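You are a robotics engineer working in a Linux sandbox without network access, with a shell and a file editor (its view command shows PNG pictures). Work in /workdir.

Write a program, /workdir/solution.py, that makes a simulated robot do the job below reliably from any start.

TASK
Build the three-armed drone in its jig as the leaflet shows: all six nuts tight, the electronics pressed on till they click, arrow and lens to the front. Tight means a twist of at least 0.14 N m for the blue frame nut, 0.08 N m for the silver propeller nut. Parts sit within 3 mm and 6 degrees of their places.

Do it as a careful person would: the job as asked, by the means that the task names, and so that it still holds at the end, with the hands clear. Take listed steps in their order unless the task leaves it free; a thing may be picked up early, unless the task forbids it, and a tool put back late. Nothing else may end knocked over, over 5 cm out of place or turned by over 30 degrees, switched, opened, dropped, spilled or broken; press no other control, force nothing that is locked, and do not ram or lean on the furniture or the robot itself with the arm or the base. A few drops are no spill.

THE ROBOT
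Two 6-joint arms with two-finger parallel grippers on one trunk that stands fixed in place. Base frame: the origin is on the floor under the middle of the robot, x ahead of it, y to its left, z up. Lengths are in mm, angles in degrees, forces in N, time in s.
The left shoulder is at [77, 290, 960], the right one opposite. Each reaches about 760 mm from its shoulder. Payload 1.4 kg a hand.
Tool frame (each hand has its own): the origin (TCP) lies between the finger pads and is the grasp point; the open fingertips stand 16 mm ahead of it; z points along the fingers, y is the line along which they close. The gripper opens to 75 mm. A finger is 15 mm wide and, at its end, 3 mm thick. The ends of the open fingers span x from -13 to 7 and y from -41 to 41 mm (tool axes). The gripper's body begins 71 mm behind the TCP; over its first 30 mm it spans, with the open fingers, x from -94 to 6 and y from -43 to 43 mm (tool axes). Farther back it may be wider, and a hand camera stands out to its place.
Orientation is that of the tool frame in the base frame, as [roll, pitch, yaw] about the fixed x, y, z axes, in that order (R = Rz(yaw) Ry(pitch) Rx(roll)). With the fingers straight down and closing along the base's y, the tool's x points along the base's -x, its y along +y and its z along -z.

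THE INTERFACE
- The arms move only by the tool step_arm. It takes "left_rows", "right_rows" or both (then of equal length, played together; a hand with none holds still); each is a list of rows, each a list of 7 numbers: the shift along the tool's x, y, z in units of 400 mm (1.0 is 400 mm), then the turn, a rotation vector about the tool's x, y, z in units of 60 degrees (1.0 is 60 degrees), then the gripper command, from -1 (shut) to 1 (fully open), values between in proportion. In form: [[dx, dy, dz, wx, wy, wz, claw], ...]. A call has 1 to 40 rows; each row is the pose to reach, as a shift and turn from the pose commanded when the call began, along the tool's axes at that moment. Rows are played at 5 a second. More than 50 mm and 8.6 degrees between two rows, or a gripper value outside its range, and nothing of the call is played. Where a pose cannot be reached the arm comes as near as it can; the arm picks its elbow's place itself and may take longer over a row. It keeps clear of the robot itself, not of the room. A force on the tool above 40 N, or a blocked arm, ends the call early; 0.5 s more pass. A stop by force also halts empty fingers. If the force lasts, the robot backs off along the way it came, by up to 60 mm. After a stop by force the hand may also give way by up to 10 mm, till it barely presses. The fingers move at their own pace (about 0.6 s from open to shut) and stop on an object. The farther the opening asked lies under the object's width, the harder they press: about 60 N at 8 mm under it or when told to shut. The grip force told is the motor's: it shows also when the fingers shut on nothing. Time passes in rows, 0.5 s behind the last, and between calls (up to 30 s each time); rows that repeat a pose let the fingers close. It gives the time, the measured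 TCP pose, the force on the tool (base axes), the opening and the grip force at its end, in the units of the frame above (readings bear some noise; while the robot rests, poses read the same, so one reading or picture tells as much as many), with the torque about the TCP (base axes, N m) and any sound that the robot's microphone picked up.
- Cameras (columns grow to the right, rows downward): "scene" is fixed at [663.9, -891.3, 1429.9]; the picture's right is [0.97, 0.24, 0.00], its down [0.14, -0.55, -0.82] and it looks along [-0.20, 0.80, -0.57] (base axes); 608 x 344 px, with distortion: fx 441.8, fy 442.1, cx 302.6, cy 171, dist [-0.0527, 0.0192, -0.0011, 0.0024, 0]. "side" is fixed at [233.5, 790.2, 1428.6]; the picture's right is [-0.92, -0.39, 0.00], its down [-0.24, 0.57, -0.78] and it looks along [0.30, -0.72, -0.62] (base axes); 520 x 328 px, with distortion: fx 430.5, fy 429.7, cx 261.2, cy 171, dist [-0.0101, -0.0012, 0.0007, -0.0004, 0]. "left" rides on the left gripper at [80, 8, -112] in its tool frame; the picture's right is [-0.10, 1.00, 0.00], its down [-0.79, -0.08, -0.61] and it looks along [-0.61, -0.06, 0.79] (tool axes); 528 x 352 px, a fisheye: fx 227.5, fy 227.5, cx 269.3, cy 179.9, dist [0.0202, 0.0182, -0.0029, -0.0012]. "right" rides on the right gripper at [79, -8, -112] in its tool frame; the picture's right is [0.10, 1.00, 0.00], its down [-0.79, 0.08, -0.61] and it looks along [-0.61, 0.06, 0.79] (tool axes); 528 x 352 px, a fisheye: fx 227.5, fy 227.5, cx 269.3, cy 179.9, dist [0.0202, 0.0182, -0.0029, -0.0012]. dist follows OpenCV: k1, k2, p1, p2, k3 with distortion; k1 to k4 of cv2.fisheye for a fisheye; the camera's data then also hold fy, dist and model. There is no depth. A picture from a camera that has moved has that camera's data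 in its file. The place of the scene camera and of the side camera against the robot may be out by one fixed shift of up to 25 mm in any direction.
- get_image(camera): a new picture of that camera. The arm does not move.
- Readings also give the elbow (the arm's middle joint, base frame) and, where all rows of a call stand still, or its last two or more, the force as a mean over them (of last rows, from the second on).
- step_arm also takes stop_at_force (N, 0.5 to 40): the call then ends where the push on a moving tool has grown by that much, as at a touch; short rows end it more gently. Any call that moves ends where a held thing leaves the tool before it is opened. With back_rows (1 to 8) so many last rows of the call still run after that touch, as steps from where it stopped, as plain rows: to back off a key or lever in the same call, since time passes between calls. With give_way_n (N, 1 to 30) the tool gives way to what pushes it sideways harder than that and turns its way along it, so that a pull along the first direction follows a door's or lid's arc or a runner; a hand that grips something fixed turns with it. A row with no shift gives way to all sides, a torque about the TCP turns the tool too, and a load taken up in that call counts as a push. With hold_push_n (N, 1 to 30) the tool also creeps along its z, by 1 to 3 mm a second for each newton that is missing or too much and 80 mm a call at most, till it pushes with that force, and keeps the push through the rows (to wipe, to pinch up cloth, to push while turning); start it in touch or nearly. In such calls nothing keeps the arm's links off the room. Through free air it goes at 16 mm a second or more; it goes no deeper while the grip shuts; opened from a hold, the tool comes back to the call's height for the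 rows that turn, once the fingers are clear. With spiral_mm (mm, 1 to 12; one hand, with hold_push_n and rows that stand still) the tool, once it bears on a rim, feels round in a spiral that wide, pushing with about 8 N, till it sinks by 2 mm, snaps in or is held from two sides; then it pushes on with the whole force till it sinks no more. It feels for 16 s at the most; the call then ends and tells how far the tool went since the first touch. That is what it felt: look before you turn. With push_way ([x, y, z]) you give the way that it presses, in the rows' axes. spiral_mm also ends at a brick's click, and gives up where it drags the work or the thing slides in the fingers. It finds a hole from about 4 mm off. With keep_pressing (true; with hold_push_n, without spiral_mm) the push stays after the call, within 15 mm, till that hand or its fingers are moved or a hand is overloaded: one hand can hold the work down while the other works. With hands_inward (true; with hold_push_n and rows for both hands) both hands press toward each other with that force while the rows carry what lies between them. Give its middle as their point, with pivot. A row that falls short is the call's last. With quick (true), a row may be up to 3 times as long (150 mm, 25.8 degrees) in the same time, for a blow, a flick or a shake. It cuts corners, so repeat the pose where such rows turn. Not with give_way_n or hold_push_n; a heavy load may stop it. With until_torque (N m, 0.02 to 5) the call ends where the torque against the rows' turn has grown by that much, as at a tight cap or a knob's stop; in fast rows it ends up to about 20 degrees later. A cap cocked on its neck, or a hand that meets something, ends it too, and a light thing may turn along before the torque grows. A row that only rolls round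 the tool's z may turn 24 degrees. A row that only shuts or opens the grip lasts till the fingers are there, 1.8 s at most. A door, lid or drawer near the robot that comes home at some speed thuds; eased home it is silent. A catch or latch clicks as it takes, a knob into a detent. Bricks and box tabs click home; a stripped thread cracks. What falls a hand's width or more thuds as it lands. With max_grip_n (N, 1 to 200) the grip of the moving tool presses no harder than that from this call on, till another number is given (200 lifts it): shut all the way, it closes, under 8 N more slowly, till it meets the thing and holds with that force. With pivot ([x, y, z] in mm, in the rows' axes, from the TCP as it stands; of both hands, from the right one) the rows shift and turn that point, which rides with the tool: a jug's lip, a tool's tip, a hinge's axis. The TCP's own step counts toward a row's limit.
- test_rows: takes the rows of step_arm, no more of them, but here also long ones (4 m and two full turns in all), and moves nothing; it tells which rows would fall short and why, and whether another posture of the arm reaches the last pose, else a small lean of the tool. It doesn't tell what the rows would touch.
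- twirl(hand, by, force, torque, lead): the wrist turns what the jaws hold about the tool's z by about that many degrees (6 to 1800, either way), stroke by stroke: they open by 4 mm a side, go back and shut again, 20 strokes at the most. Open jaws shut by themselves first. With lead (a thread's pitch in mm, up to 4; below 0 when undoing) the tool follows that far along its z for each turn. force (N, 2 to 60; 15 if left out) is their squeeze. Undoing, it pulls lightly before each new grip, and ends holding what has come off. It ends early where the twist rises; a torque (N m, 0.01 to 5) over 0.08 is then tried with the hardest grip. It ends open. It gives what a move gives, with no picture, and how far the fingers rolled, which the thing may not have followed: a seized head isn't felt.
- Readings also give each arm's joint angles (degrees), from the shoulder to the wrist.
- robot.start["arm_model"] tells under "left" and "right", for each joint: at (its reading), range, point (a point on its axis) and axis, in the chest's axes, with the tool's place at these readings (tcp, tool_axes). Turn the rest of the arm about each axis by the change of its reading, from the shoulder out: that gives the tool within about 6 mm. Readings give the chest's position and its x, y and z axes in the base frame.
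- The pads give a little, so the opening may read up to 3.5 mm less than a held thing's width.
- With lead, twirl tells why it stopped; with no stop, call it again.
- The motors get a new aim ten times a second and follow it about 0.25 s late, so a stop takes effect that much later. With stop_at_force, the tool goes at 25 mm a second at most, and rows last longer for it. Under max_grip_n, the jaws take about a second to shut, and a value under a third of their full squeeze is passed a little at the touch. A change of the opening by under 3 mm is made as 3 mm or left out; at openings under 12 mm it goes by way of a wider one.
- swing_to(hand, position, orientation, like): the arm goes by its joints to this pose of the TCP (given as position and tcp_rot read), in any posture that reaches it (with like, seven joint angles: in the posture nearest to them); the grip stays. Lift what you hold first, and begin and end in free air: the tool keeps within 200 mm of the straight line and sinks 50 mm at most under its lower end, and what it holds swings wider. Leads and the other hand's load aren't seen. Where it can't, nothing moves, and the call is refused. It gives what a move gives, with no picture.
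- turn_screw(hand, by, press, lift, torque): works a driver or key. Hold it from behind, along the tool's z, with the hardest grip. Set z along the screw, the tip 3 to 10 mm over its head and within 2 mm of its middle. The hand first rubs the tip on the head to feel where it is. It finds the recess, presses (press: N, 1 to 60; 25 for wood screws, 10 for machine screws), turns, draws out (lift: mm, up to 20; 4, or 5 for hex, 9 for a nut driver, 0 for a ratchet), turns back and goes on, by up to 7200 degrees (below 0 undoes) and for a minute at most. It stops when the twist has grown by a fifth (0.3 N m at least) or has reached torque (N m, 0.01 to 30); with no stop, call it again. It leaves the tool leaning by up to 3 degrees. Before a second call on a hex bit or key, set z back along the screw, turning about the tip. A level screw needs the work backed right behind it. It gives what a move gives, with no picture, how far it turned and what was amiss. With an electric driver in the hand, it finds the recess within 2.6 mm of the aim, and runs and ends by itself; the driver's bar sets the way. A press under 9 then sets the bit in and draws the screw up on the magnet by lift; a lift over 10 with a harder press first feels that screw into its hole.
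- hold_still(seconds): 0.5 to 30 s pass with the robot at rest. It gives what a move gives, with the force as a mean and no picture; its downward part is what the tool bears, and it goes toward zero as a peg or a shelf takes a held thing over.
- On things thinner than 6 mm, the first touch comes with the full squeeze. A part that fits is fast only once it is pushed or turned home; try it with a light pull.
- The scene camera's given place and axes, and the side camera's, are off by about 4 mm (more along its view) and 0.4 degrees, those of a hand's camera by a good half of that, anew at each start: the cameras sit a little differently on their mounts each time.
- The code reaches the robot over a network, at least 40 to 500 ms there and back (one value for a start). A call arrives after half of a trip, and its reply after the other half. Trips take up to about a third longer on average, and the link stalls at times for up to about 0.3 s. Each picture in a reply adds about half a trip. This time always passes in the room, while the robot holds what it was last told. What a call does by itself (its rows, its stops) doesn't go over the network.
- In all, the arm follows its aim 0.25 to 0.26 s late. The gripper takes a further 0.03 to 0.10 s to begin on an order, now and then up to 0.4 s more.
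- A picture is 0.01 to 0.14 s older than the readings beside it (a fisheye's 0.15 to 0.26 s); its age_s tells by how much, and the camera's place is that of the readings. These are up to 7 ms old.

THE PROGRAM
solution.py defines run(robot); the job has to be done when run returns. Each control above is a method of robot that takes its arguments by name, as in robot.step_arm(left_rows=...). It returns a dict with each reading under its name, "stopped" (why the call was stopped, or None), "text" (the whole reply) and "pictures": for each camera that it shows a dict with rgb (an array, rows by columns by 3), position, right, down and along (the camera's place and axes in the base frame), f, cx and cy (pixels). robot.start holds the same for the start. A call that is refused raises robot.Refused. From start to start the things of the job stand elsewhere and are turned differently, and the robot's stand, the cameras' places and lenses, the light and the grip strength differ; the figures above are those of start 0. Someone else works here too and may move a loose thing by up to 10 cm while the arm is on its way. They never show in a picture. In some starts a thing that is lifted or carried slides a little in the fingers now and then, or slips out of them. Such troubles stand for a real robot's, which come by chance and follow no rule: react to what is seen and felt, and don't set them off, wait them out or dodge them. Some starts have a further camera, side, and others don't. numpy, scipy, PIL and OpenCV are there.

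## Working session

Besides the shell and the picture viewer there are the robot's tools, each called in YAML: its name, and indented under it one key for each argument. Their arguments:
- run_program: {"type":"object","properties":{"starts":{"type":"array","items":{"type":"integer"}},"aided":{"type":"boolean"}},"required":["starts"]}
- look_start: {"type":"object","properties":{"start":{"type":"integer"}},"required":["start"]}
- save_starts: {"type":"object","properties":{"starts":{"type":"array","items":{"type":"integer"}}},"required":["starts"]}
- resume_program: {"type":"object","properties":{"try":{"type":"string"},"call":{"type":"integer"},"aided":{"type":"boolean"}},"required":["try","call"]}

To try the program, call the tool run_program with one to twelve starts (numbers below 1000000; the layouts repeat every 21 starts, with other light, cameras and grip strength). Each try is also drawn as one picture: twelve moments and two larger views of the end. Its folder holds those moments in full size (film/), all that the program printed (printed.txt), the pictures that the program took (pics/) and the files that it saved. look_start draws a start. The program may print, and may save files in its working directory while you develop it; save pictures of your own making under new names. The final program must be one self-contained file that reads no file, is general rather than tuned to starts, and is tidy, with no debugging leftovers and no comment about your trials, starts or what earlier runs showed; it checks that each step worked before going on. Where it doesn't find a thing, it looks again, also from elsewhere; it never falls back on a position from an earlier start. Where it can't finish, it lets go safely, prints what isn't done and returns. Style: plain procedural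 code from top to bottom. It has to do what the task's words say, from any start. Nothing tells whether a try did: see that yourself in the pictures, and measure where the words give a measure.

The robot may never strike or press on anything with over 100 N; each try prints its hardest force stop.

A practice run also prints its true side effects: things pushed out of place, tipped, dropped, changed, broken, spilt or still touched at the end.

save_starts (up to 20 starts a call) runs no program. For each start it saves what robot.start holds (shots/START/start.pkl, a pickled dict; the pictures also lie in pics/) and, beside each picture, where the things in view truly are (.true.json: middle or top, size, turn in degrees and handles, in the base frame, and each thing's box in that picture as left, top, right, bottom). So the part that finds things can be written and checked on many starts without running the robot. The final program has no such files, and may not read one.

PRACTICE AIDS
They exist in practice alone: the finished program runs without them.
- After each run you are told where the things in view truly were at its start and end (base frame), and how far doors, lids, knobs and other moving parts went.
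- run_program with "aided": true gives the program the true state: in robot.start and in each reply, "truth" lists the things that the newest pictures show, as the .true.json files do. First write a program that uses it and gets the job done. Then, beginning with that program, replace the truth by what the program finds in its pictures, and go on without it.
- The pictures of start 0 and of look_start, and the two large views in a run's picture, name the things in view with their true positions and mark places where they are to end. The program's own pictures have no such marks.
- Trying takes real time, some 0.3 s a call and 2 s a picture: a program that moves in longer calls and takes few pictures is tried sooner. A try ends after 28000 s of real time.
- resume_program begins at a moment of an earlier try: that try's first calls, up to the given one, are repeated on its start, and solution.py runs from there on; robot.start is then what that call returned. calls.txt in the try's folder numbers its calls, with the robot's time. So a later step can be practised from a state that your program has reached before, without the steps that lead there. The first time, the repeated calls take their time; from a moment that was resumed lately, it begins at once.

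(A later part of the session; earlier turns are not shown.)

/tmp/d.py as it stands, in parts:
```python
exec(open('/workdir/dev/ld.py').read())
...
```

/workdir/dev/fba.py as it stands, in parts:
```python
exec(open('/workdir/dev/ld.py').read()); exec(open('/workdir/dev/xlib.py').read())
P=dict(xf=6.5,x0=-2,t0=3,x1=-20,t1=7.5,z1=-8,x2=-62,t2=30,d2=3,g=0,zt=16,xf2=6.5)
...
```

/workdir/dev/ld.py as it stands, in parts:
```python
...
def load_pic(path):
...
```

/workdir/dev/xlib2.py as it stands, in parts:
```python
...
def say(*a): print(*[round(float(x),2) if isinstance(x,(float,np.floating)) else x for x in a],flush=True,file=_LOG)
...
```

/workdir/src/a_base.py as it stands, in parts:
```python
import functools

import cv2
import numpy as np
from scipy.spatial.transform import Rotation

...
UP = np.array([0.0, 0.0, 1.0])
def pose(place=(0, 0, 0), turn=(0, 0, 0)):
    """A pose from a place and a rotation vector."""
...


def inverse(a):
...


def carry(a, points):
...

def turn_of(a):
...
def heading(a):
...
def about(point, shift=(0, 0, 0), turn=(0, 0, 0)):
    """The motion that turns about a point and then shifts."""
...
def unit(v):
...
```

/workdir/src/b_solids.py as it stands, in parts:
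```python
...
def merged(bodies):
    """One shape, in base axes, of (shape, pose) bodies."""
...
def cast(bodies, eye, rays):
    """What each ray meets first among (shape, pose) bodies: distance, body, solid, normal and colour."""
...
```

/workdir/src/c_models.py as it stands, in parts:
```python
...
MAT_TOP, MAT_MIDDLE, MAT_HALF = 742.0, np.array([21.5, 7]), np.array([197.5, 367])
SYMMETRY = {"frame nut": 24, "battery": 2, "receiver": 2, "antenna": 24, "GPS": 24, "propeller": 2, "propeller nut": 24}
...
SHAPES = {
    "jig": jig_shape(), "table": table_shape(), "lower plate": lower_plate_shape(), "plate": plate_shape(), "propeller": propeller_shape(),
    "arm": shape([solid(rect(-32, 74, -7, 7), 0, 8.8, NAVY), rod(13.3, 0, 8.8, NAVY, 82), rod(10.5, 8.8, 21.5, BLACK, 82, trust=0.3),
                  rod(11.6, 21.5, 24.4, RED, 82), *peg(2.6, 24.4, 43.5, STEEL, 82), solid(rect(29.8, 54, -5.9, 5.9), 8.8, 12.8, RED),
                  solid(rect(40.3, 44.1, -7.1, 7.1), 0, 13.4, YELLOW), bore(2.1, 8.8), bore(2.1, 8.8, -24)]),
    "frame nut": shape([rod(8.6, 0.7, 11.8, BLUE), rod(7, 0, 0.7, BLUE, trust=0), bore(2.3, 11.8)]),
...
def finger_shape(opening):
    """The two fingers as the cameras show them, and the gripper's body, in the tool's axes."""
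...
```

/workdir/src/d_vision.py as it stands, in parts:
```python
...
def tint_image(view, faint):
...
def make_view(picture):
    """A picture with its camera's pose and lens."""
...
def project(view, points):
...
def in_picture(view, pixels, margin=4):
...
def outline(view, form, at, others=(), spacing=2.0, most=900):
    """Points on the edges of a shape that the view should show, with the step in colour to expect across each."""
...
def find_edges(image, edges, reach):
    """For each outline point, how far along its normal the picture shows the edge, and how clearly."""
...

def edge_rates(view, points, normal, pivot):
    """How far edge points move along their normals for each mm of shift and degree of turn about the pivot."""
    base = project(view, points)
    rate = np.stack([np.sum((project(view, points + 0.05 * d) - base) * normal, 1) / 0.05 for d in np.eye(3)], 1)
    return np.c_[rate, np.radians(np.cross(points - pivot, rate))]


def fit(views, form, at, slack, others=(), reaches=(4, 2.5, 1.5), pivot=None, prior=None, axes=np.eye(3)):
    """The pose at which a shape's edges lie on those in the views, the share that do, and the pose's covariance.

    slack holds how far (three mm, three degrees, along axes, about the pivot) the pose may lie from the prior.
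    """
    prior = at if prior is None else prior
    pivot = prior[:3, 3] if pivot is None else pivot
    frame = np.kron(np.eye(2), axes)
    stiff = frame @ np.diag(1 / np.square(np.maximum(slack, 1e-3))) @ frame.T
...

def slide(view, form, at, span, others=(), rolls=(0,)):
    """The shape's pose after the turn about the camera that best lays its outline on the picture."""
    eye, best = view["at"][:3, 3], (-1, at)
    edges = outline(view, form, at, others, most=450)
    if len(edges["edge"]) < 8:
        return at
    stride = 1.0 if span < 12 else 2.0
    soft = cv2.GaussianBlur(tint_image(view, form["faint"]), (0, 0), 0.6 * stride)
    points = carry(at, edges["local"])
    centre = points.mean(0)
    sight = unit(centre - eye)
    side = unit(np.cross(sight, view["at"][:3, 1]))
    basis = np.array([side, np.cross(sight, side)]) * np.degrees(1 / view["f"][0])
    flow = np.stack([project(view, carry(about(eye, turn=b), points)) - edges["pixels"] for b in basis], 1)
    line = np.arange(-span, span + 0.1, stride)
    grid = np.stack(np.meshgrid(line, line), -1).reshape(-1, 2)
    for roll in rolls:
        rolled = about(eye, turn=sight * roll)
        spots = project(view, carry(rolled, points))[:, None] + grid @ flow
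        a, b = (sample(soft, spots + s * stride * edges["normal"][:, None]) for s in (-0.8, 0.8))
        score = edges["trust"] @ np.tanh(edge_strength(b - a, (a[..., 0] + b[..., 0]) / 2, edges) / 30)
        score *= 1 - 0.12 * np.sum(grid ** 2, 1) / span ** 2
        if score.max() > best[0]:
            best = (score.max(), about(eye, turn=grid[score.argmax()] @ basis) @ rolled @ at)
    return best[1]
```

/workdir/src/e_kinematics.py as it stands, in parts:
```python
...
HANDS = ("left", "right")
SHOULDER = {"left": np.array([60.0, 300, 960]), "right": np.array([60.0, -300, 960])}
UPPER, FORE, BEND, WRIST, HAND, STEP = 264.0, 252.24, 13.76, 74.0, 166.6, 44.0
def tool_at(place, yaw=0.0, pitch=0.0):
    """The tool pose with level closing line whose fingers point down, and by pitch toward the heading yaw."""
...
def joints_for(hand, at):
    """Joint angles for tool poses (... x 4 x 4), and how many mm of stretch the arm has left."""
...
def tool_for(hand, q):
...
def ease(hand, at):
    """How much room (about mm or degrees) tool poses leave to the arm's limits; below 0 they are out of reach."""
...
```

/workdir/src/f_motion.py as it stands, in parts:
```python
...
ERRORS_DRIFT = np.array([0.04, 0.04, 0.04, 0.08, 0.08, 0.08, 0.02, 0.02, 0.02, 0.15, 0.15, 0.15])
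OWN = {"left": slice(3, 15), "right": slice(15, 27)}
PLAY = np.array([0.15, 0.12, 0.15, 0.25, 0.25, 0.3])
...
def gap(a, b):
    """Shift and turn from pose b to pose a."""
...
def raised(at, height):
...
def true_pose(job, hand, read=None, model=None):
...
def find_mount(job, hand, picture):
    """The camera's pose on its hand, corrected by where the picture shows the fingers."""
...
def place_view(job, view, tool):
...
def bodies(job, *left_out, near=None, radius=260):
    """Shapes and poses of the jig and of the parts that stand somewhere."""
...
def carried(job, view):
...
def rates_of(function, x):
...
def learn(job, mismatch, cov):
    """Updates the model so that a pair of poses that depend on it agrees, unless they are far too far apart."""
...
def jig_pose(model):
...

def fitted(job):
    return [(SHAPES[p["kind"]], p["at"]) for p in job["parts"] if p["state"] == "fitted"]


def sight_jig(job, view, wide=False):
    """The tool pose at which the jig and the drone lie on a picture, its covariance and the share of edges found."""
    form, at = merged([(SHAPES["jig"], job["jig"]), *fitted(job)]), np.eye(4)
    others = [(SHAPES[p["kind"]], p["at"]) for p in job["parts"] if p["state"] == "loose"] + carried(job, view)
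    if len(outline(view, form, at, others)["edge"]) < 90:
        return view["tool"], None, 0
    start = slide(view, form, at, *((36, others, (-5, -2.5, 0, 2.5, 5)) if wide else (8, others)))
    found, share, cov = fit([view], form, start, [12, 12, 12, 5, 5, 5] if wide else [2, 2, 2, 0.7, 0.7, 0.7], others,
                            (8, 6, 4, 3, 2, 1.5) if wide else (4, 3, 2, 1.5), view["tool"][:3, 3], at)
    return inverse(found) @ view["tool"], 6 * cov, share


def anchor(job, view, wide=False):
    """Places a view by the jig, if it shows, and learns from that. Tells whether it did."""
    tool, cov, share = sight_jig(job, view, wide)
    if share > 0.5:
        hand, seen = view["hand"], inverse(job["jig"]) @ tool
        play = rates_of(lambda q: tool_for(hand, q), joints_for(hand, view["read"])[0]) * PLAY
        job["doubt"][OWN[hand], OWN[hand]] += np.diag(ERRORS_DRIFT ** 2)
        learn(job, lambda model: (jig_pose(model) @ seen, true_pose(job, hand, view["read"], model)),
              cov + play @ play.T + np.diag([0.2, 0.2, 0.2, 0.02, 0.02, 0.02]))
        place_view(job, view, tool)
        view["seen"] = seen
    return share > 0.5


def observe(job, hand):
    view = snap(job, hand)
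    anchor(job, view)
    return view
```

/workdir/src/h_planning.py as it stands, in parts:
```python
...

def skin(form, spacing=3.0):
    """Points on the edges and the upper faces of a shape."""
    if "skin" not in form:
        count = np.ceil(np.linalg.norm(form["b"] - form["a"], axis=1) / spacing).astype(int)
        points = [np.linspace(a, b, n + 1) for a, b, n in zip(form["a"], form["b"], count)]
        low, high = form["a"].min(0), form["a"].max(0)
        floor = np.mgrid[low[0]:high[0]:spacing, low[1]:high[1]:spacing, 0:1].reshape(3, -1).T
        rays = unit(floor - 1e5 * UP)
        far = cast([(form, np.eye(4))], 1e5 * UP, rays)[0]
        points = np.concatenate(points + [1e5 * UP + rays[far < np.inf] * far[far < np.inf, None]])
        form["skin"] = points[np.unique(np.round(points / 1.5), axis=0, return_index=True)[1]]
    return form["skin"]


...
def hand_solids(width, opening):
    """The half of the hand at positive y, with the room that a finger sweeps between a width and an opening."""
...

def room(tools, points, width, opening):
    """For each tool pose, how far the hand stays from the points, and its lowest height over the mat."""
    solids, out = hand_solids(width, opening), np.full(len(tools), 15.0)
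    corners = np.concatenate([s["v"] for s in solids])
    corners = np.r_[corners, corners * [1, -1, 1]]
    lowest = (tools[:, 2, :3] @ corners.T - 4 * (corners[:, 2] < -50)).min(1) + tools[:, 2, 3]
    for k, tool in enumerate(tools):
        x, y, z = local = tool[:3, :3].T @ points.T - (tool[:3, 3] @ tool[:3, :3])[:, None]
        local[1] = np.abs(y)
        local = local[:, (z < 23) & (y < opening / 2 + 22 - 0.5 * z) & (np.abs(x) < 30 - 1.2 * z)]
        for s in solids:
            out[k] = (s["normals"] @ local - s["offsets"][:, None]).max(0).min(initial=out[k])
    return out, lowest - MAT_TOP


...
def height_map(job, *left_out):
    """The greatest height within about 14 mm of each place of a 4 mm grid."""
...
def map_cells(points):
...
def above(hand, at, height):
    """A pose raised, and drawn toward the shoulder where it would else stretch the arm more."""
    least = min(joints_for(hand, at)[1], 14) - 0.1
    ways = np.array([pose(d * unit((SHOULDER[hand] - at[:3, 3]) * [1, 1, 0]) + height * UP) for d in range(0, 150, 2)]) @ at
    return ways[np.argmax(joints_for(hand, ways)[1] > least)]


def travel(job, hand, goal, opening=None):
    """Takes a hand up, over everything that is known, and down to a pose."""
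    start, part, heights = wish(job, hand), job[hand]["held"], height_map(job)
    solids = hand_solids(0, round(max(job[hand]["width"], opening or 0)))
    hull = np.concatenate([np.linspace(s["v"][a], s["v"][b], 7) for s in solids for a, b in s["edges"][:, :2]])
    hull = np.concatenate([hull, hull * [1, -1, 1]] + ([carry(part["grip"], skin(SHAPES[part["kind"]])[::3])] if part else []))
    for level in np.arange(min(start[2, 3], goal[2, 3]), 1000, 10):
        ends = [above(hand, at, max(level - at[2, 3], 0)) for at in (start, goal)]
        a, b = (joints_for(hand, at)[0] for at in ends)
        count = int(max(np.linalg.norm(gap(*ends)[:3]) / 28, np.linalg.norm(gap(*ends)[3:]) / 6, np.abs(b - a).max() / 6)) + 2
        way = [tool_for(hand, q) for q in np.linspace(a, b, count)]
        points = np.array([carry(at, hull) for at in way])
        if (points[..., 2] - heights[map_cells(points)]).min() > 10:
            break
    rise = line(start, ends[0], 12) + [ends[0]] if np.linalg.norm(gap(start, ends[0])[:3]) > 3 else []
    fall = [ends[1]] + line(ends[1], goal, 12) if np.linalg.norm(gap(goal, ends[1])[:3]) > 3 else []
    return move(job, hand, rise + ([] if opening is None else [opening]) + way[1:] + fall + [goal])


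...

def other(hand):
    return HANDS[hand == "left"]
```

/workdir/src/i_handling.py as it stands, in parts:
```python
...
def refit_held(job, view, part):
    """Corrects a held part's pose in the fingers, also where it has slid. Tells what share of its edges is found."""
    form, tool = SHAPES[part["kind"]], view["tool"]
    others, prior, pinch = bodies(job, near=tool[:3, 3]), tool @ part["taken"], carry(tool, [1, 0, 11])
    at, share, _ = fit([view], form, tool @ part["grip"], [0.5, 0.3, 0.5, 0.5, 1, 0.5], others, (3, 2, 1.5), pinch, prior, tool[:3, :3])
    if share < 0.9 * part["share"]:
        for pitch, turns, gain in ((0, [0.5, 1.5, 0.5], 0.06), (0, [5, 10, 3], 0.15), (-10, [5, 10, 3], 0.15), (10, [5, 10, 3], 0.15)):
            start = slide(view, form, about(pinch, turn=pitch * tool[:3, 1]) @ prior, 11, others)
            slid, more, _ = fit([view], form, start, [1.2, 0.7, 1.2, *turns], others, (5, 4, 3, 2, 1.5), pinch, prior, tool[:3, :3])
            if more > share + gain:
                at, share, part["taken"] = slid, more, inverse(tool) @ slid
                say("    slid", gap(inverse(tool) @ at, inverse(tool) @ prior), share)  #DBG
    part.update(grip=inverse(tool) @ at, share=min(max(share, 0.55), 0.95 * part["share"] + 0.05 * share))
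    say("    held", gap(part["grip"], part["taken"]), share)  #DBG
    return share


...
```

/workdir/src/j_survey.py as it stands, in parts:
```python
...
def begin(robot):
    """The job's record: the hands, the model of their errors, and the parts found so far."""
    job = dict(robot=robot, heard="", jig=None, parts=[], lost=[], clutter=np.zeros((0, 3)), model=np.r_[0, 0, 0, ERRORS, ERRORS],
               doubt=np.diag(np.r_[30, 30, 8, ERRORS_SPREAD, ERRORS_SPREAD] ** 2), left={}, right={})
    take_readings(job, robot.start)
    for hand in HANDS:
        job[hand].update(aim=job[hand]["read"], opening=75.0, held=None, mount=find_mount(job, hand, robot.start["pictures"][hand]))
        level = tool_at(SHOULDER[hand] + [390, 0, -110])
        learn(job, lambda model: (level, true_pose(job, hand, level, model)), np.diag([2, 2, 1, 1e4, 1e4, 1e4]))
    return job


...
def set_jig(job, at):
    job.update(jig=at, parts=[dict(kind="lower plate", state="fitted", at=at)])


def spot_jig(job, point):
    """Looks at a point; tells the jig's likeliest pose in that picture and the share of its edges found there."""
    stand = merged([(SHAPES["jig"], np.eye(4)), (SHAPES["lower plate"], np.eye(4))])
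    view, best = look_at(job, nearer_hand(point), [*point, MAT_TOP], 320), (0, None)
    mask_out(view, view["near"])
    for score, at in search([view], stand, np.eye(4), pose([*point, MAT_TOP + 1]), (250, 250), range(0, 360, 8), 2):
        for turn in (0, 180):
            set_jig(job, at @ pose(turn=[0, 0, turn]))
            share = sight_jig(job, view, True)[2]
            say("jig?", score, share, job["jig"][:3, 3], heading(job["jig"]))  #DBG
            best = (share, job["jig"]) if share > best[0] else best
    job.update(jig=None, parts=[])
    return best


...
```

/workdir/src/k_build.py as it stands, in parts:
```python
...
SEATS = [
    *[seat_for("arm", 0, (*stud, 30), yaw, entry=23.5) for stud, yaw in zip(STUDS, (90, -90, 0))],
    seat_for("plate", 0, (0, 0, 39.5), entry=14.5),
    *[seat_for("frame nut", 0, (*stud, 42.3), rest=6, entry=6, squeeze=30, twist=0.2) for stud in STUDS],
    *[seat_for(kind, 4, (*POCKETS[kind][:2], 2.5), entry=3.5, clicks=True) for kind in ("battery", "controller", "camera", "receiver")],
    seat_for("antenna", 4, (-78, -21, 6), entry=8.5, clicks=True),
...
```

```bash
cd /workdir; git init -q . 2>/dev/null; printf 'runs/\nshots/\npics/\nstart0/\n' > .gitignore; git add -A >/dev/null 2>&1; git commit -qm "state after run 026" 2>&1 | tail -1; for s in 0 1 4 9; do echo "== $s"; grep -v HEARD runs/026_start$s/log.txt | tail -10; done; ls runs/024_start1; sed -n '/DUMP seat4/,$p' runs/024_start1/log.txt | cut -c1-200 | head -90
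```

```text
bash: line 155: git: command not found
== 0
jig? 0.29 0.12 [498.  44. 743.] 76.0
left 0 0 0 kin 0.29 seen -0.21 0.92 F 4.2
left 60 10 0 kin 0.14 seen 0.14 0.86 F 5.1
left -60 10 30 kin 0.17 seen 0.7 0.82 F 4.2
left 0 35 0 kin -0.46 seen -0.4 0.84 F 3.0
left 0 10 30 kin -0.26 seen -0.23 0.87 F 3.9
right 60 10 0 kin 0.44 seen 0.38 0.78 F 3.1
right -60 10 30 kin 0.39 seen -0.17 0.85 F 3.8
right 0 35 0 kin -0.29 seen -0.08 0.81 F 4.3
right 0 10 30 kin 0.21 seen 0.13 0.77 F 3.5
== 1
jig? 0.29 0.12 [540.  54. 743.] 60.0
left 0 0 0 kin -1.48 seen -1.01 0.93 F 4.4
left 60 10 0 kin -1.4 seen -0.89 0.9 F 2.2
left -60 10 30 kin -1.14 seen -0.74 0.86 F 3.6
left 0 35 0 kin -1.79 seen -0.97 0.86 F 2.1
left 0 10 30 kin -1.34 seen -1.2 0.86 F 3.1
right 60 10 0 kin 1.47 seen 0.86 0.69 F 4.2
right -60 10 30 kin 1.66 seen 0.27 0.8 F 3.9
right 0 35 0 kin -0.27 seen 0.35 0.73 F 2.1
right 0 10 30 kin 1.52 seen 0.65 0.74 F 5.1
== 4
jig? 0.59 0.88 [466. -86. 743.] 0.0
jig? 0.59 0.64 [466. -86. 743.] 180.0
jig? 0.31 0.11 [ 510. -120.  743.] 112.0
jig? 0.31 0.12 [ 510. -120.  743.] -68.0
left 0 35 0 kin -0.66 seen -0.79 0.81 F 2.0
right 0 0 0 kin -0.24 seen -0.8 0.88 F 2.7
right 60 10 0 kin -0.15 seen -0.09 0.77 F 3.2
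right -60 10 30 kin -0.32 seen -0.85 0.88 F 2.7
right 0 35 0 kin -1.03 seen -0.52 0.83 F 1.5
right 0 10 30 kin -0.34 seen -0.65 0.84 F 4.3
== 9
OUTLIER [ 6.99  3.61 17.3   1.51 -4.35  0.11]
left 60 10 0 kin -0.48 seen -0.74 0.89 F 2.4
left -60 10 30 kin -0.32 seen -0.7 0.82 F 3.3
left 0 35 0 kin -0.84 seen -0.96 0.82 F 2.0
left 0 10 30 kin -0.41 seen -1.06 0.87 F 4.2
right 0 0 0 kin 40.12 seen 40.43 0.07 F 11.9
right 60 10 0 kin -0.23 seen 0.4 0.72 F 2.5
right -60 10 30 kin -0.15 seen -0.4 0.88 F 1.8
right 0 35 0 kin -1.64 seen -0.13 0.8 F 0.5
right 0 10 30 kin -0.49 seen -0.11 0.8 F 1.3
calls.txt
film
film.png
held0_51.pkl
held1_84.pkl
held2_110.pkl
held3_132.pkl
held4_155.pkl
held4_192.pkl
held4_219.pkl
held4_276.pkl
held4_322.pkl
log.txt
pics
printed.txt
seat0_42.pkl
seat1_75.pkl
seat2_98.pkl
seat3_123.pkl
seat4_144.pkl
solution.py
DUMP seat4 144 t 294.2
PLAN frame nut left 4.08 True (0, 0, 0, 7.5)
take frame nut left (0, 0, 0, 7.5) 0.82 [-0.61 -2.44 -0.81 -0.07  0.07  0.57] [388.47 119.63 741.38]
   TRUTH blue frame nut [-87.9   97.87   5.  ] [18.0, 18.0, 12.0] -108.02 {'tilt': 0, 'foot_top_z': [742.0, 754.0]}
  miss [-0.69 -0.96 -0.04] 0.75 None -0.49
  miss [-1.99 -1.1  -0.5 ] 0.65 1.62 -0.49
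  miss [ 0.98  0.62 -0.5 ] 0.61 1.79 -0.48
  width 15.9 [ 1.03  0.52  0.5   0.24 -0.2  -0.09]
    held [ 0.09 -0.26  0.14 -0.05 -0.13 -0.01] 0.61
DUMP held4 155 t 314.4
    drone 0.72 [-0.81 -1.7   0.11] True
    base 0.71 [-0.65 -1.52 -0.    0.    0.    0.21]
    held [ 0.09  0.12  0.13  0.03 -0.12  0.03] 0.58
  misfit [ -1.33   1.16 -12.45  -0.97  -0.21   0.  ] F [-0.4  0.2 -0.3]
    drone 0.73 [-0.67 -1.49  0.22] True
    base 0.68 [-0.57 -1.37 -0.   -0.    0.    0.23]
    held [ 0.22 -0.25  0.1  -0.03 -0.02 -0.01] 0.6
  misfit [  0.49  -1.75 -10.18  -0.13  -0.11   0.  ] F [-0.1 -0.5 -0.1]
    drone 0.76 [-0.64 -1.4   0.2 ] True
    base 0.72 [-0.56 -1.32 -0.   -0.    0.    0.15]
    held [ 0.32  0.02  0.26 -0.03 -0.1  -0.  ] 0.59
  misfit [  0.43   0.59 -10.85  -0.04   0.47  -0.  ] F [ 0.5 -0.6  0.5]
    drone 0.71 [-0.5  -1.28  0.11] True
    base 0.7 [-0.47 -1.38 -0.   -0.    0.    0.09]
    held [ 0.38 -0.01  0.2  -0.03 -0.01  0.  ] 0.53
  misfit [ 0.34 -0.75 -2.84 -0.32  0.12  0.  ] F [-0.1  0.6  1.2]
  down 2.63
  circled 2 1.07
  circled 3 1.04
    drone 0.72 [-0.49 -1.24  0.01] True
    base 0.64 [-0.43 -1.01 -0.   -0.    0.   -0.1 ]
    held [ 0.46 -0.08  0.15 -0.07  0.1   0.  ] 0.56
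  misfit [-0.66  0.27 -2.82 -0.42  0.91  0.  ] F [-0.1 -0.3  3.3]
    drone 0.68 [-0.35 -0.99 -0.04] True
    base 0.65 [-0.48 -1.07 -0.   -0.    0.    0.17]
    held [ 0.4  -0.11  0.18 -0.03 -0.13 -0.01] 0.59
  misfit [ 0.33 -0.85 -2.37 -0.05  0.42 -0.  ] F [-0.6  0.2  3.2]
  down 2.17
  circled 2 0.55
  circled 3 0.65
    drone 0.65 [-0.53 -1.01  0.11] True
    base 0.64 [-0.5  -0.91 -0.   -0.    0.    0.11]
    held [ 0.44  0.02  0.23 -0.04  0.02  0.01] 0.57
  misfit [-0.05 -0.35 -1.75  0.04  0.9  -0.  ] F [ 0.5 -0.1  3.6]
    drone 0.7 [-0.28 -0.94  0.18] True
    base 0.74 [-0.31 -1.   -0.   -0.    0.   -0.01]
CHECK frame nut 0.14 [0. 0. 0. 0. 0. 0.]
   TRUTH motor arm [ 0.09 76.84 52.  ] [128.0, 27.0, 44.0] 89.98 {'tilt': 0, 'foot_top_z': [773.0, 817.0]}
SETBACK the frame nut is not on its seat 177
  found frame nut 0.34 0.58 [579.13  77.57 742.03] -0.25 0.05
PLAN frame nut left 4.08 True (0, 0, 0, 7.5)
take frame nut left (0, 0, 0, 7.5) 0.88 [ 0.04 -0.6   0.69  0.   -0.42  1.4 ] [327.97 197.05 742.79]
   TRUTH blue frame nut [-148.88  173.88    5.  ] [18.0, 18.0, 12.0] -113.02 {'tilt': 0, 'foot_top_z': [742.0, 754.0]}
  miss [-1.77  0.87  0.33] 0.82 None -0.49
  miss [ 2.44 -0.39 -0.5 ] 0.67 2.52 -0.51
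  miss [-1.05 -0.15 -0.55] 0.65 2.65 -0.52
  width 15.5 [ 1.07 -0.11  0.54 -0.24  0.19  0.3 ]
    held [-0.16 -0.07 -0.1  -0.01 -0.07 -0.02] 0.63
DUMP held4 192 t 382.0
    drone 0.69 [-0.26 -1.03 -0.08] True
    base 0.69 [-0.26 -0.94 -0.   -0.    0.    0.07]
    held [-0.36 -0.05 -0.14  0.04 -0.16 -0.  ] 0.6
  misfit [ -0.3   -0.35 -11.44  -0.93  -0.51   0.  ] F [-1.6 -0.5 -0.4]
    drone 0.67 [-0.1  -0.98  0.11] True
    base 0.63 [-0.07 -0.92 -0.   -0.    0.    0.13]
    held [-0.38 -0.13 -0.25 -0.09 -0.17 -0.01] 0.69
  misfit [-0.65 -0.5  -2.36  0.38  1.   -0.  ] F [-0.6  0.7  3.6]
  down 2.16
  circled 2 0.75
  circled 3 0.75
    drone 0.65 [-0.03 -0.84  0.18] True
    base 0.67 [-0.04 -0.77 -0.   -0.    0.    0.12]
    held [-0.34 -0.09 -0.21 -0.07  0.01  0.  ] 0.62
  misfit [-0.99 -0.06 -2.38  0.26  1.32 -0.  ] F [ 0.6 -0.2  4. ]
    drone 0.67 [ 0.08 -0.79  0.14] True
    base 0.75 [-0.01 -0.73 -0.   -0.    0.    0.09]
CHECK frame nut 0.11 [0. 0. 0. 0. 0. 0.]
   TRUTH motor arm [ 0.09 75.84 52.  ] [128.0, 27.0, 44.0] 89.98 {'tilt': 0, 'foot_top_z': [773.0, 817.0]}
SETBACK the frame nut is not on its seat 204
  found frame nut 0.8 0.81 [557.77  74.18 742.18] 0.8 0.27
PLAN frame nut left 4.07 True (0, 0, 0, 7.5)
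take frame nut left (0, 0, 0, 7.5) 0.9 [-2.24 -3.11  0.09  0.05 -0.36 -1.97] [328.66  26.13 742.17]
   TRUTH blue frame nut [-146.93    5.88    5.  ] [18.0, 18.0, 12.0] -68.02 {'tilt': 0, 'foot_top_z': [742.0, 754.0]}
  miss [-0.85  1.   -0.92] 0.81 None -0.49
  miss [ 2.26 -0.12 -0.49] 0.71 1.6 -0.49
  miss [ 0.09  0.78 -0.5 ] 0.68 2.03 -0.5
  width 15.5 [-0.08  0.78  0.5  -0.22 -0.04  0.22]
    held [ 0.09 -0.1   0.08 -0.02 -0.24  0.  ] 0.72
DUMP held4 219 t 433.1
    drone 0.68 [ 0.02 -0.77  0.04] True
```

```bash
cd /workdir; rm -f .gitignore; mkdir -p bak; cp -r src bak/src_026; python - <<'E'
import re
p='/workdir/src/d_vision.py'; s=open(p).read()
a=s.index('def fit(views'); b=s.index('def slide(view')
new='''def freedom(pivot, slack, axes=np.eye(3), usual=np.zeros(6)):
    """A way in which things may move together: by about slack (three mm, three degrees, along axes) from a usual motion."""
    frame = np.kron(np.eye(2), axes)
    return dict(pivot=pivot, x=np.zeros(6), usual=usual, stiff=frame @ np.diag(np.maximum(slack, 1e-3) ** -2.0) @ frame.T)


def motion(chain):
    return functools.reduce(np.matmul, [about(way["pivot"], way["x"][:3], way["x"][3:]) for way in chain], np.eye(4))


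def adjust(views, things, others, reaches, worth=1.0):
    """Sets the freedoms of views (view, chain) and things (shape, pose, chain) so that the edges lie on the pictures.

    Gives for each view and thing the share of edges that do and their number, and the freedoms' covariance.
    """
    ways = list({id(way): way for entry in (*things, *views) for way in entry[-1]}.values())
    stiff, usual = block_diag(*[way["stiff"] for way in ways]), np.concatenate([way["usual"] for way in ways])
    shares, counts, normal_matrix = np.zeros(len(views) * len(things)), np.zeros(len(views) * len(things)), stiff
    for reach in reaches:
        placed, found = [(form, motion(chain) @ at) for form, at, chain in things], []
        for v, (view, own) in enumerate(views):
            view = dict(view, at=motion(own) @ view["at"], near=[(form, motion(own) @ at) for form, at in view["near"]])
            for k, (form, at) in enumerate(placed):
                edges = outline(view, form, at, placed[:k] + placed[k + 1:] + list(others))
                if len(edges["edge"]) > 3:
                    points = carry(at, edges["local"])
                    rate = edge_rates(view, points, edges["normal"])
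                    rates = [np.c_[rate, np.radians(np.cross(points - way["pivot"] - way["x"][:3], rate))]
                             * (any(way is w for w in things[k][2]) - any(way is w for w in own)) for way in ways]
                    found.append((np.hstack(rates), *find_edges(tint_image(view, form["faint"]), edges, reach), edges["trust"],
                                  np.full(len(rate), v * len(things) + k), np.full(len(rate), 0.9 + 0.4 * form["faint"])))
        if found:
            rates, gaps, clear, trust, owner, near = map(np.concatenate, zip(*found))
            x, step = np.concatenate([way["x"] for way in ways]), np.zeros(len(usual))
            for scale in np.geomspace(0.6 * reach, max(0.15 * reach, 0.35), 6):
                weight = worth * clear * trust / (1 + ((gaps - rates @ step) / scale) ** 2) ** 2 / max(0.5, scale) ** 2
                normal_matrix = (rates.T * weight) @ rates + stiff
                step = np.linalg.solve(normal_matrix, (rates.T * weight) @ gaps - stiff @ (x - usual))
            for way, value in zip(ways, (x + step).reshape(-1, 6)):
                way["x"] = value
            counts = np.bincount(owner, trust, len(counts))
            good = trust * np.minimum(2 * clear, 1) * (np.abs(gaps - rates @ step) < near)
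            shares = np.bincount(owner, good, len(counts)) / (counts + 1e-9)
    return shares.reshape(len(views), -1), counts.reshape(len(views), -1), np.linalg.inv(normal_matrix)


def fit(views, form, at, slack, others=(), reaches=(4, 2.5, 1.5), pivot=None, prior=None, axes=np.eye(3)):
    """The pose near a prior one at which a shape's edges lie on the views, the share that do, and the pose's covariance."""
    prior = at if prior is None else prior
    way, moved = freedom(prior[:3, 3] if pivot is None else pivot, slack, axes), at @ inverse(prior)
    way["x"] = np.r_[carry(moved, way["pivot"]) - way["pivot"], turn_of(moved)]
    shares, counts, cov = adjust([(view, []) for view in views], [(form, prior, [way])], others, reaches)
    return motion([way]) @ prior, np.sum(shares * counts) / (counts.sum() + 1e-9), cov


'''
s=s[:a]+new+s[b:]
a=s.index('def edge_rates'); b=s.index('def freedom')
s=s[:a]+'''def edge_rates(view, points, normal):
    """How far edge points move along their normals in the picture for each mm of shift."""
    base = project(view, points)
    return np.stack([np.sum((project(view, points + 0.05 * d) - base) * normal, 1) / 0.05 for d in np.eye(3)], 1)


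'''+s[b:]
open(p,'w').write(s)
p='/workdir/src/a_base.py'; s=open(p).read()
s=s.replace("from scipy.spatial.transform","from scipy.linalg import block_diag\nfrom scipy.spatial.transform")
open(p,'w').write(s)
E
cat /tmp/dd.sh; ls /tmp/*.py | head -40; sed -n 1,12p runs/024_start1/calls.txt | cut -c1-200
```

```text
(OMP_NUM_THREADS=1 python3 /tmp/d.py 0 1 2 4 5 8 > /tmp/o1 2>&1 & OMP_NUM_THREADS=1 python3 /tmp/d.py 9 13 16 17 18 19 > /tmp/o2 2>&1; wait); cat /tmp/o1 /tmp/o2
/tmp/a.py
/tmp/d.py
/tmp/j.py
/tmp/j2.py
/tmp/j3.py
/tmp/j4.py
/tmp/j5.py
/tmp/j6.py
/tmp/k.py
/tmp/n1.py
/tmp/n2.py
/tmp/o1.py
/tmp/o2.py
/tmp/p1.py
/tmp/t.py
/tmp/t1.py
/tmp/t2.py
/tmp/v.py
1 3.0 s step_arm
2 6.9 s step_arm
3 7.0 s get_image
4 10.3 s step_arm
5 10.4 s get_image
6 14.8 s step_arm
7 15.0 s get_image
8 21.8 s step_arm
9 22.0 s get_image
10 26.2 s step_arm
11 26.4 s get_image
12 30.5 s step_arm
```

```bash
cd /workdir; python - <<'E'
p='/workdir/src/f_motion.py'; s=open(p).read()
a=s.index('def fitted(job)'); b=s.index('def observe(job')
new='''def fitted(job):
    return [(SHAPES[p["kind"]], p["at"]) for p in job["parts"] if p["state"] == "fitted"]


def goal_of(seat):
    return seat["base"]["at"] @ pose(seat["place"], [0, 0, seat["yaw"]])


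def offset(kind, at, goal):
    """Shift and turn from a part's pose to a goal; round parts may have any heading."""
    miss = gap(goal, at)
    if SYMMETRY.get(kind, 1) > 2:
        miss[3:] = np.degrees(np.cross(at[:3, 2], goal[:3, 2]))
    return miss


def play_of(job, part):
    """The freedom of a part of the drone: its play on its seat, and not far from where it was seen last."""
    pivot, axes = part["at"][:3, 3], job["jig"][:3, :3]
    way, stay = freedom(pivot, part["play"], axes), freedom(pivot, [0.7, 0.7, 1, 1.5, 1.5, 1], axes)
    pull = way["stiff"] @ offset(part["kind"], part["at"], goal_of(part["seat"]))
    return dict(way, stiff=way["stiff"] + stay["stiff"], usual=np.linalg.solve(way["stiff"] + stay["stiff"], pull))


def sight(job, views, wide=False):
    """Fits views, the drone's parts and a held part to the jig and to each other, and learns the arms' errors from that.

    Gives the share of the jig's and the drone's edges that the first view shows where they should be.
    """
    drone, chains = [p for p in job["parts"] if p["state"] == "fitted"], {}
    for part in sorted(drone, key=lambda p: p["at"][2, 3]):
        chains[id(part)] = chains.get(id(part["seat"]["base"]), []) + [play_of(job, part)]
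    things = [(SHAPES["jig"], job["jig"], [])] + [(SHAPES[p["kind"]], p["at"], chains[id(p)]) for p in drone]
    whole, fixed = merged([thing[:2] for thing in things]), len(things)
    others = [(SHAPES[p["kind"]], p["at"]) for p in job["parts"] if p["state"] == "loose"]
    ways = [freedom(view["tool"][:3, 3], [12, 12, 12, 5, 5, 5] if wide else [1.5, 1.5, 1.5, 0.7, 0.7, 0.7]) for view in views]
    for view, way in zip(views, ways):
        hidden = others + carried(job, views[0])
        if len(outline(view, whole, np.eye(4), hidden)["edge"]) < 90:
            return 0.0
        turn = inverse(slide(view, whole, np.eye(4), *((36, hidden, (-5, -2.5, 0, 2.5, 5)) if wide else (8, hidden))))
        way["x"] = np.r_[carry(turn, way["pivot"]) - way["pivot"], turn_of(turn)]
    held, tool = job[views[0]["hand"]]["held"], views[0]["tool"]
    if held:
        slip = freedom(carry(tool, [1, 0, 11]), [0.5, 0.5, 1, 1, 0.6, 0.6], views[0]["at"][:3, :3])
        things.append((SHAPES[held["kind"]], tool @ held["grip"], [ways[0], slip]))
    if len(views) > 1:
        things.append((finger_shape(views[0]["width"], 0), tool, [ways[0]]))
    shares, counts, cov = adjust([(view, [way]) for view, way in zip(views, ways)], things, others,
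                                 (8, 6, 4, 3, 2, 1.5) if wide else (5, 3, 2, 1.5), 0.2)
    share = np.sum((shares * counts)[:, :fixed], 1) / (counts[:, :fixed].sum(1) + 1e-9)
    say("    sight", share, counts[:, :fixed].sum(1).round(), *[w["x"] for w in ways], *([shares[:, fixed], counts[:, fixed].round(), slip["x"]] if held else []))  #DBG
    if share[0] > 0.45:
        for part in drone:
            part["at"] = motion(chains[id(part)]) @ part["at"]
        if held:
            held.update(grip=inverse(tool) @ motion([slip]) @ tool @ held["grip"], found=shares[:, fixed])
        for view, way, good in zip(views, ways, share > 0.45):
            place_view(job, view, motion([way]) @ view["tool"])
            if good:
                anchor(job, view, way["cov"])
    return share[0]


def anchor(job, view, cov):
    """Learns from the pose that a view was found to have against the jig."""
    hand, seen = view["hand"], inverse(job["jig"]) @ view["tool"]
    play = rates_of(lambda q: tool_for(hand, q), joints_for(hand, view["read"])[0]) * PLAY
    job["doubt"][OWN[hand], OWN[hand]] += np.diag(ERRORS_DRIFT ** 2)
    learn(job, lambda model: (jig_pose(model) @ seen, true_pose(job, hand, view["read"], model)),
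          cov + play @ play.T + np.diag([0.2, 0.2, 0.2, 0.02, 0.02, 0.02]))
    view["seen"] = seen


'''
s=s[:a]+new+s[b:]
s=s.replace("    anchor(job, view)\n    return view","    sight(job, [view])\n    return view")
open(p,'w').write(s)
E
grep -n "anchor\|sight_jig\|refit_drone\|sight_seat" src/*.py | grep -v "^src/f_motion"
```

```text
src/i_handling.py:122:def refit_drone(job, view):
src/i_handling.py:132:def sight_seat(job, hand, seat):
src/i_handling.py:135:    refit_drone(job, view)
src/i_handling.py:151:    view, part = sight_seat(job, hand, seat), job[hand]["held"]
src/i_handling.py:248:    sight_seat(job, hand, seat)
src/j_survey.py:51:            share = sight_jig(job, view, True)[2]
src/j_survey.py:79:                anchor(job, views[-1])
src/j_survey.py:89:            anchor(job, views[-1], wide=k < 3)
src/j_survey.py:115:            anchor(job, views[-1])
src/k_build.py:52:    view = sight_seat(job, hand, seat)
```

```bash
cd /workdir; python - <<'E'
def sub(p,old,new,cnt=1):
    p='/workdir/src/'+p; s=open(p).read(); assert old in s,(p,old); open(p,'w').write(s.replace(old,new) if cnt==0 else s.replace(old,new,cnt))
sub('d_vision.py','''    return shares.reshape(len(views), -1), counts.reshape(len(views), -1), np.linalg.inv(normal_matrix)
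''','''    cov = np.linalg.inv(normal_matrix)
    for k, way in enumerate(ways):
        way["cov"] = cov[6 * k:6 * k + 6, 6 * k:6 * k + 6]
    return shares.reshape(len(views), -1), counts.reshape(len(views), -1)
''')
sub('d_vision.py',"Gives for each view and thing the share of edges that do and their number, and the freedoms' covariance.","Gives for each view and thing the share of edges that do, and their number.")
sub('d_vision.py','''    shares, counts, cov = adjust([(view, []) for view in views], [(form, prior, [way])], others, reaches)
    return motion([way]) @ prior, np.sum(shares * counts) / (counts.sum() + 1e-9), cov''','''    shares, counts = adjust([(view, []) for view in views], [(form, prior, [way])], others, reaches)
    return motion([way]) @ prior, np.sum(shares * counts) / (counts.sum() + 1e-9)''')
sub('d_vision.py',"lie on the views, the share that do, and the pose's covariance.","lie on the views, and the share that do.")
sub('f_motion.py',"at, share, _ = fit(","at, share = fit(",0)
sub('g_finding.py',"at, share, _ = fit(","at, share = fit(",0)
sub('i_handling.py',"at, share, _ = fit(","at, share = fit(",0)
sub('i_handling.py',"slid, more, _ = fit(","slid, more = fit(",0)
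sub('f_motion.py','''    if len(views) > 1:
        things.append((finger_shape(views[0]["width"], 0), tool, [ways[0]]))
    shares, counts, cov = adjust(''','''    shares, counts = adjust(''')
sub('f_motion.py','''    for view, way in zip(views, ways):
        hidden = others + carried(job, views[0])
''','''    for view, way in zip(views, ways):
        view["near"] = [fingers for v in views for fingers in v["near"][:1]][::1 if view is views[0] else -1]
        hidden = others + carried(job, views[0])
''')
sub('j_survey.py','''    job.update(jig=at, parts=[dict(kind="lower plate", state="fitted", at=at)])''',
'''    seat = dict(base=dict(at=at), place=(0, 0, 0), yaw=0)
    job.update(jig=at, parts=[dict(kind="lower plate", state="fitted", at=at, seat=seat, play=[1.5, 1.5, 0.3, 0.6, 0.6, 1.2])])''')
sub('j_survey.py','''            set_jig(job, at @ pose(turn=[0, 0, turn]))
            share = sight_jig(job, view, True)[2]
            say("jig?", score, share, job["jig"][:3, 3], heading(job["jig"]))  #DBG
            best = (share, job["jig"]) if share > best[0] else best
    job.update(jig=None, parts=[])
    return best''','''            at = at @ pose(turn=[0, 0, turn])
            share = fit([view], stand, slide(view, stand, at, 36, rolls=(-5, -2.5, 0, 2.5, 5)), [12, 12, 12, 5, 5, 5],
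                        reaches=(8, 6, 4, 3, 2, 1.5), pivot=view["tool"][:3, 3], prior=at)[1]
            say("jig?", score, share, at[:3, 3], heading(at))  #DBG
            best = (share, at) if share > best[0] else best
    return best''')
sub('j_survey.py',"anchor(job, views[-1])","sight(job, views[-1:])",0)
sub('j_survey.py',"anchor(job, views[-1], wide=k < 3)","sight(job, views[-1:], wide=k < 3)")
sub('h_planning.py','''def other(hand):
    return HANDS[hand == "left"]
''','''def other(hand):
    return HANDS[hand == "left"]


def limb(hand, tools):
    """Middles of the balls that hold a hand and its forearm, for tool poses."""
    swing, lift, elbow = np.radians(joints_for(hand, tools)[0].T[:3, :, None])
    out = np.cos(swing) * [1, 0, 0] + np.sin(swing) * [0, 1, 0]
    upper, fore = (np.sin(a) * out + np.cos(a) * UP for a in (lift, lift + elbow - np.radians(BEND)))
    forearm = (SHOULDER[hand] + 20 * out + UPPER * upper)[:, None] + np.linspace(0, FORE, 4)[:, None] * fore[:, None]
    return np.concatenate([tools[:, None, :3, 3] + BALLS[:-4, :3] @ tools[:, :3, :3].swapaxes(1, 2), forearm], 1)


def apart(hand, tools, beside):
    """How far an arm stays, at each of some tool poses, from the other one at all of its poses beside."""
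    far = np.linalg.norm(limb(hand, tools)[:, None, :, None] - limb(other(hand), beside)[None, :, None], axis=-1)
    return (far - BALLS[:, 3] - BALLS[:, 3:]).min((1, 2, 3))


def best_watch(job, hand, part, tool):
    """The pose from which the other hand's camera best tells how far a part lies from the camera of a hand at a pose."""
    form, at, watcher = SHAPES[part["kind"]], tool @ part["grip"], other(hand)
    point, mount, fingers = at[:3, 3] + 5 * UP, job[watcher]["mount"], finger_shape(75)
    view, turns, sights = dict(job[watcher]["lens"], at=mount), [], []
    for slant, turn, pitch in itertools.product((38, 50, 62), range(-80, 81, 20), range(0, 50, 10)):
        lined, ray = tool_at([0, 0, 0], turn, pitch), tool_at([0, 0, 0], 0, slant)[:3, 2]
        rays = (ray + np.r_[0.16 * np.eye(3), -0.16 * np.eye(3)]) @ lined[:3, :3]
        if in_picture(view, project(view, mount[:3, 3] + 100 * rays), 8).all() and (cast([(fingers, np.eye(4))], mount[:3, 3], rays)[1] < 0).all():
            turns.append(lined @ pose(-mount[:3, 3])), sights.append(ray)
    tools = np.array([pose(point, [0, 0, yaw]) @ pose(-far * ray) @ lined for far in (190, 230, 280, 340)
                      for yaw in range(0, 360, 12) for lined, ray in zip(turns, sights)])
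    tools = tools[(ease(watcher, tools) > 12) & (tools[:, 2, 3] > MAT_TOP + 30)]
    free = apart(watcher, tools, np.array([tool, above(hand, tool, 60)]))
    tools, best = tools[np.argsort(-free)[:np.sum(free > 20)]], (0, None)
    heights, hull, tried = height_map(job), hand_hull(75), set()
    others, ray = bodies(job, near=point), unit(point - (tool @ job[hand]["mount"])[:3, 3])
    for watch in tools:
        eye, points = tuple(carry(watch, mount[:3, 3]).round()), carry(watch, hull)
        if eye not in tried and (points[:, 2] - heights[map_cells(points)]).min() > 15:
            tried.add(eye)
            view.update(at=watch @ mount, near=[(finger_shape(part["width"]), tool)])
            edges = outline(view, form, at, others, most=120)
            points = carry(at, edges["local"])
            rates = edge_rates(view, points, edges["normal"]) @ ray * np.exp(-0.5 * (np.linalg.norm(points - point, axis=1) / 60) ** 2)
            worth = np.sum(edges["trust"] * np.tanh(np.linalg.norm(edges["step"], axis=1) / 40) * rates ** 2)
            best = (worth, watch) if worth > best[0] else best
    return best[1]
''')
sub('h_planning.py','''    solids = hand_solids(0, round(max(job[hand]["width"], opening or 0)))
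    hull = np.concatenate([np.linspace(s["v"][a], s["v"][b], 7) for s in solids for a, b in s["edges"][:, :2]])
    hull = np.concatenate([hull, hull * [1, -1, 1]] + ([carry(part["grip"], skin(SHAPES[part["kind"]])[::3])] if part else []))
''','''    hull = hand_hull(round(max(job[hand]["width"], opening or 0)))
    hull = np.r_[hull, carry(part["grip"], skin(SHAPES[part["kind"]])[::3])] if part else hull
''')
sub('h_planning.py','''def room(tools''','''def hand_hull(opening):
    hull = np.concatenate([np.linspace(s["v"][a], s["v"][b], 7) for s in hand_solids(0, opening) for a, b in s["edges"][:, :2]])
    return np.r_[hull, hull * [1, -1, 1]]


def room(tools''')
sub('h_planning.py','''

def skin(form''','''# Balls that hold a hand (middle in the tool's axes, radius), and four along its forearm.
BALLS = np.array([[0, 0, 0, 40], [-25, 0, -40, 55], [-44, 0, -85, 72], [-44, 0, -135, 60], [-44, 0, -175, 55], [25, 0, -120, 35],
                  [75, 0, -115, 35], *[[0, 0, 0, 55]] * 4])


def skin(form''')
sub('a_base.py',"import functools\n","import functools\nimport itertools\n")
sub('j_survey.py','''        job[hand].update(aim=job[hand]["read"], opening=75.0, held=None, mount=find_mount(job, hand, robot.start["pictures"][hand]))
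''','''        picture = robot.start["pictures"][hand]
        job[hand].update(aim=job[hand]["read"], opening=75.0, held=None, mount=find_mount(job, hand, picture), lens=make_view(picture))
''')
sub('h_planning.py','''    least = min(joints_for(hand, at)[1], 14) - 0.1
    ways = np.array([pose(d * unit((SHOULDER[hand] - at[:3, 3]) * [1, 1, 0]) + height * UP) for d in range(0, 150, 2)]) @ at
    return ways[np.argmax(joints_for(hand, ways)[1] > least)]
''','''    inward, across = unit((SHOULDER[hand] - at[:3, 3]) * [1, 1, 0]), np.cross(UP, unit((SHOULDER[hand] - at[:3, 3]) * [1, 1, 0]))
    changes = np.mgrid[0:150:2, -30:31:2].reshape(2, -1).T
    ways = np.tile(np.eye(4), (len(changes), 1, 1))
    ways[:, :3, :3] = Rotation.from_rotvec(changes[:, 1:] * across, degrees=True).as_matrix() @ at[:3, :3]
    ways[:, :3, 3] = at[:3, 3] + height * UP + changes[:, :1] * inward
    lack = np.maximum(min(ease(hand, at), 8) - 0.1 - ease(hand, ways), 0)
    return ways[np.argmin(100 * lack + np.abs(changes) @ [1, 3])]
''')
sub('h_planning.py','"""A pose raised, and drawn toward the shoulder where it would else stretch the arm more."""','"""A pose raised, and drawn in or tilted where it would else come nearer to the arm\'s limits."""')
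E
cat > /tmp/w.py <<'E'
exec(open('/workdir/dev/ld.py').read())
import time
def load(run,name):
    job=pickle.load(open(f'/workdir/runs/{run}/{name}.pkl','rb'))
    for h in HANDS: job[h]['lens']=make_view(load_pic(f'/workdir/runs/{run}/pics/000_{h}.png'))
    return job
for run in ('024_start1','024_start0','024_start4'):
  for f in sorted(glob.glob(f'/workdir/runs/{run}/held*.pkl'))[:5]:
    name=f.split('/')[-1][:-4]; job=load(run,name); k=int(name[4:name.index('_')]); seat=SEATS[k]; seat['base']=job['built'][seat['on']]
    h=[h for h in HANDS if job[h]['held']][0]; part=job[h]['held']
    tool=raised(goal_of(seat),seat['rest']+seat['entry'])@inverse(part['grip']); t=time.time()
    w=best_watch(job,h,part,tool)
    p=goal_of(seat)[:3,3]
    def sph(e): d=e-p; return np.array([np.linalg.norm(d),np.degrees(np.arccos(d[2]/np.linalg.norm(d))),np.degrees(np.arctan2(d[1],d[0]))]).round()
    if w is None: print(run,name,h,'none'); continue
    ea,eb=(tool@job[h]['mount'])[:3,3],(w@job[other(h)]['mount'])[:3,3]
    print(run,name,h,'A',sph(ea),'B',sph(eb),'angle',np.degrees(np.arccos(unit(ea-p)@unit(eb-p))).round(),'tcp',w[:3,3].round(),'apart',apart(other(h),w[None],tool[None]).round(),round(time.time()-t,1))
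E
python /tmp/w.py
```

```text
024_start1 held0_51 right A [120.  53. -86.] B [249.  45. 156.] angle 81.0 tcp [366. 202. 839.] apart [32.] 0.3
024_start1 held1_84 right A [192.  39. -87.] B [209.  44. 144.] angle 74.0 tcp [421. 116. 814.] apart [20.] 0.3
024_start1 held2_110 left A [113.  57. 175.] B [ 245.   56. -108.] angle 63.0 tcp [ 587. -139.  833.] apart [25.] 0.3
024_start1 held3_132 left A [176.  46. 176.] B [240.  58. -84.] angle 75.0 tcp [ 593. -100.  855.] apart [34.] 0.3
024_start1 held4_155 left A [159.  29.  54.] B [ 288.   59. -120.] angle 88.0 tcp [296. -66. 839.] apart [41.] 0.2
024_start0 held0_70 left A [191.  39.  86.] B [ 245.   56. -132.] angle 89.0 tcp [300.  10. 808.] apart [32.] 0.3
024_start0 held1_95 right A [198.  38. -85.] B [245.  56. 132.] angle 88.0 tcp [463. 148. 853.] apart [27.] 0.3
024_start0 held2_137 left A [110.  63. 175.] B [ 245.   56. -108.] angle 65.0 tcp [ 602. -131.  848.] apart [29.] 0.2
024_start0 held3_176 left A [184.  84. 179.] B [200.  57. -72.] angle 102.0 tcp [570.  -4. 853.] apart [50.] 0.3
024_start4 held0_55 right A [141.  31. -84.] B [294.  57. 168.] angle 70.0 tcp [313.  98. 853.] apart [36.] 0.2
024_start4 held1_82 right A [195.  39. -87.] B [209.  44. 144.] angle 73.0 tcp [417.  15. 810.] apart [21.] 0.3
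024_start4 held2_114 right A [ 133.   41. -175.] B [245.  56. 120.] angle 49.0 tcp [561.  92. 850.] apart [29.] 0.2
024_start4 held3_138 left A [189.  56. 176.] B [200.  57. -72.] angle 88.0 tcp [ 605. -136.  832.] apart [30.] 0.4
024_start4 held4_160 right A [162.  29. -40.] B [288.  59. 132.] angle 88.0 tcp [405. 165. 835.] apart [29.] 0.2
```

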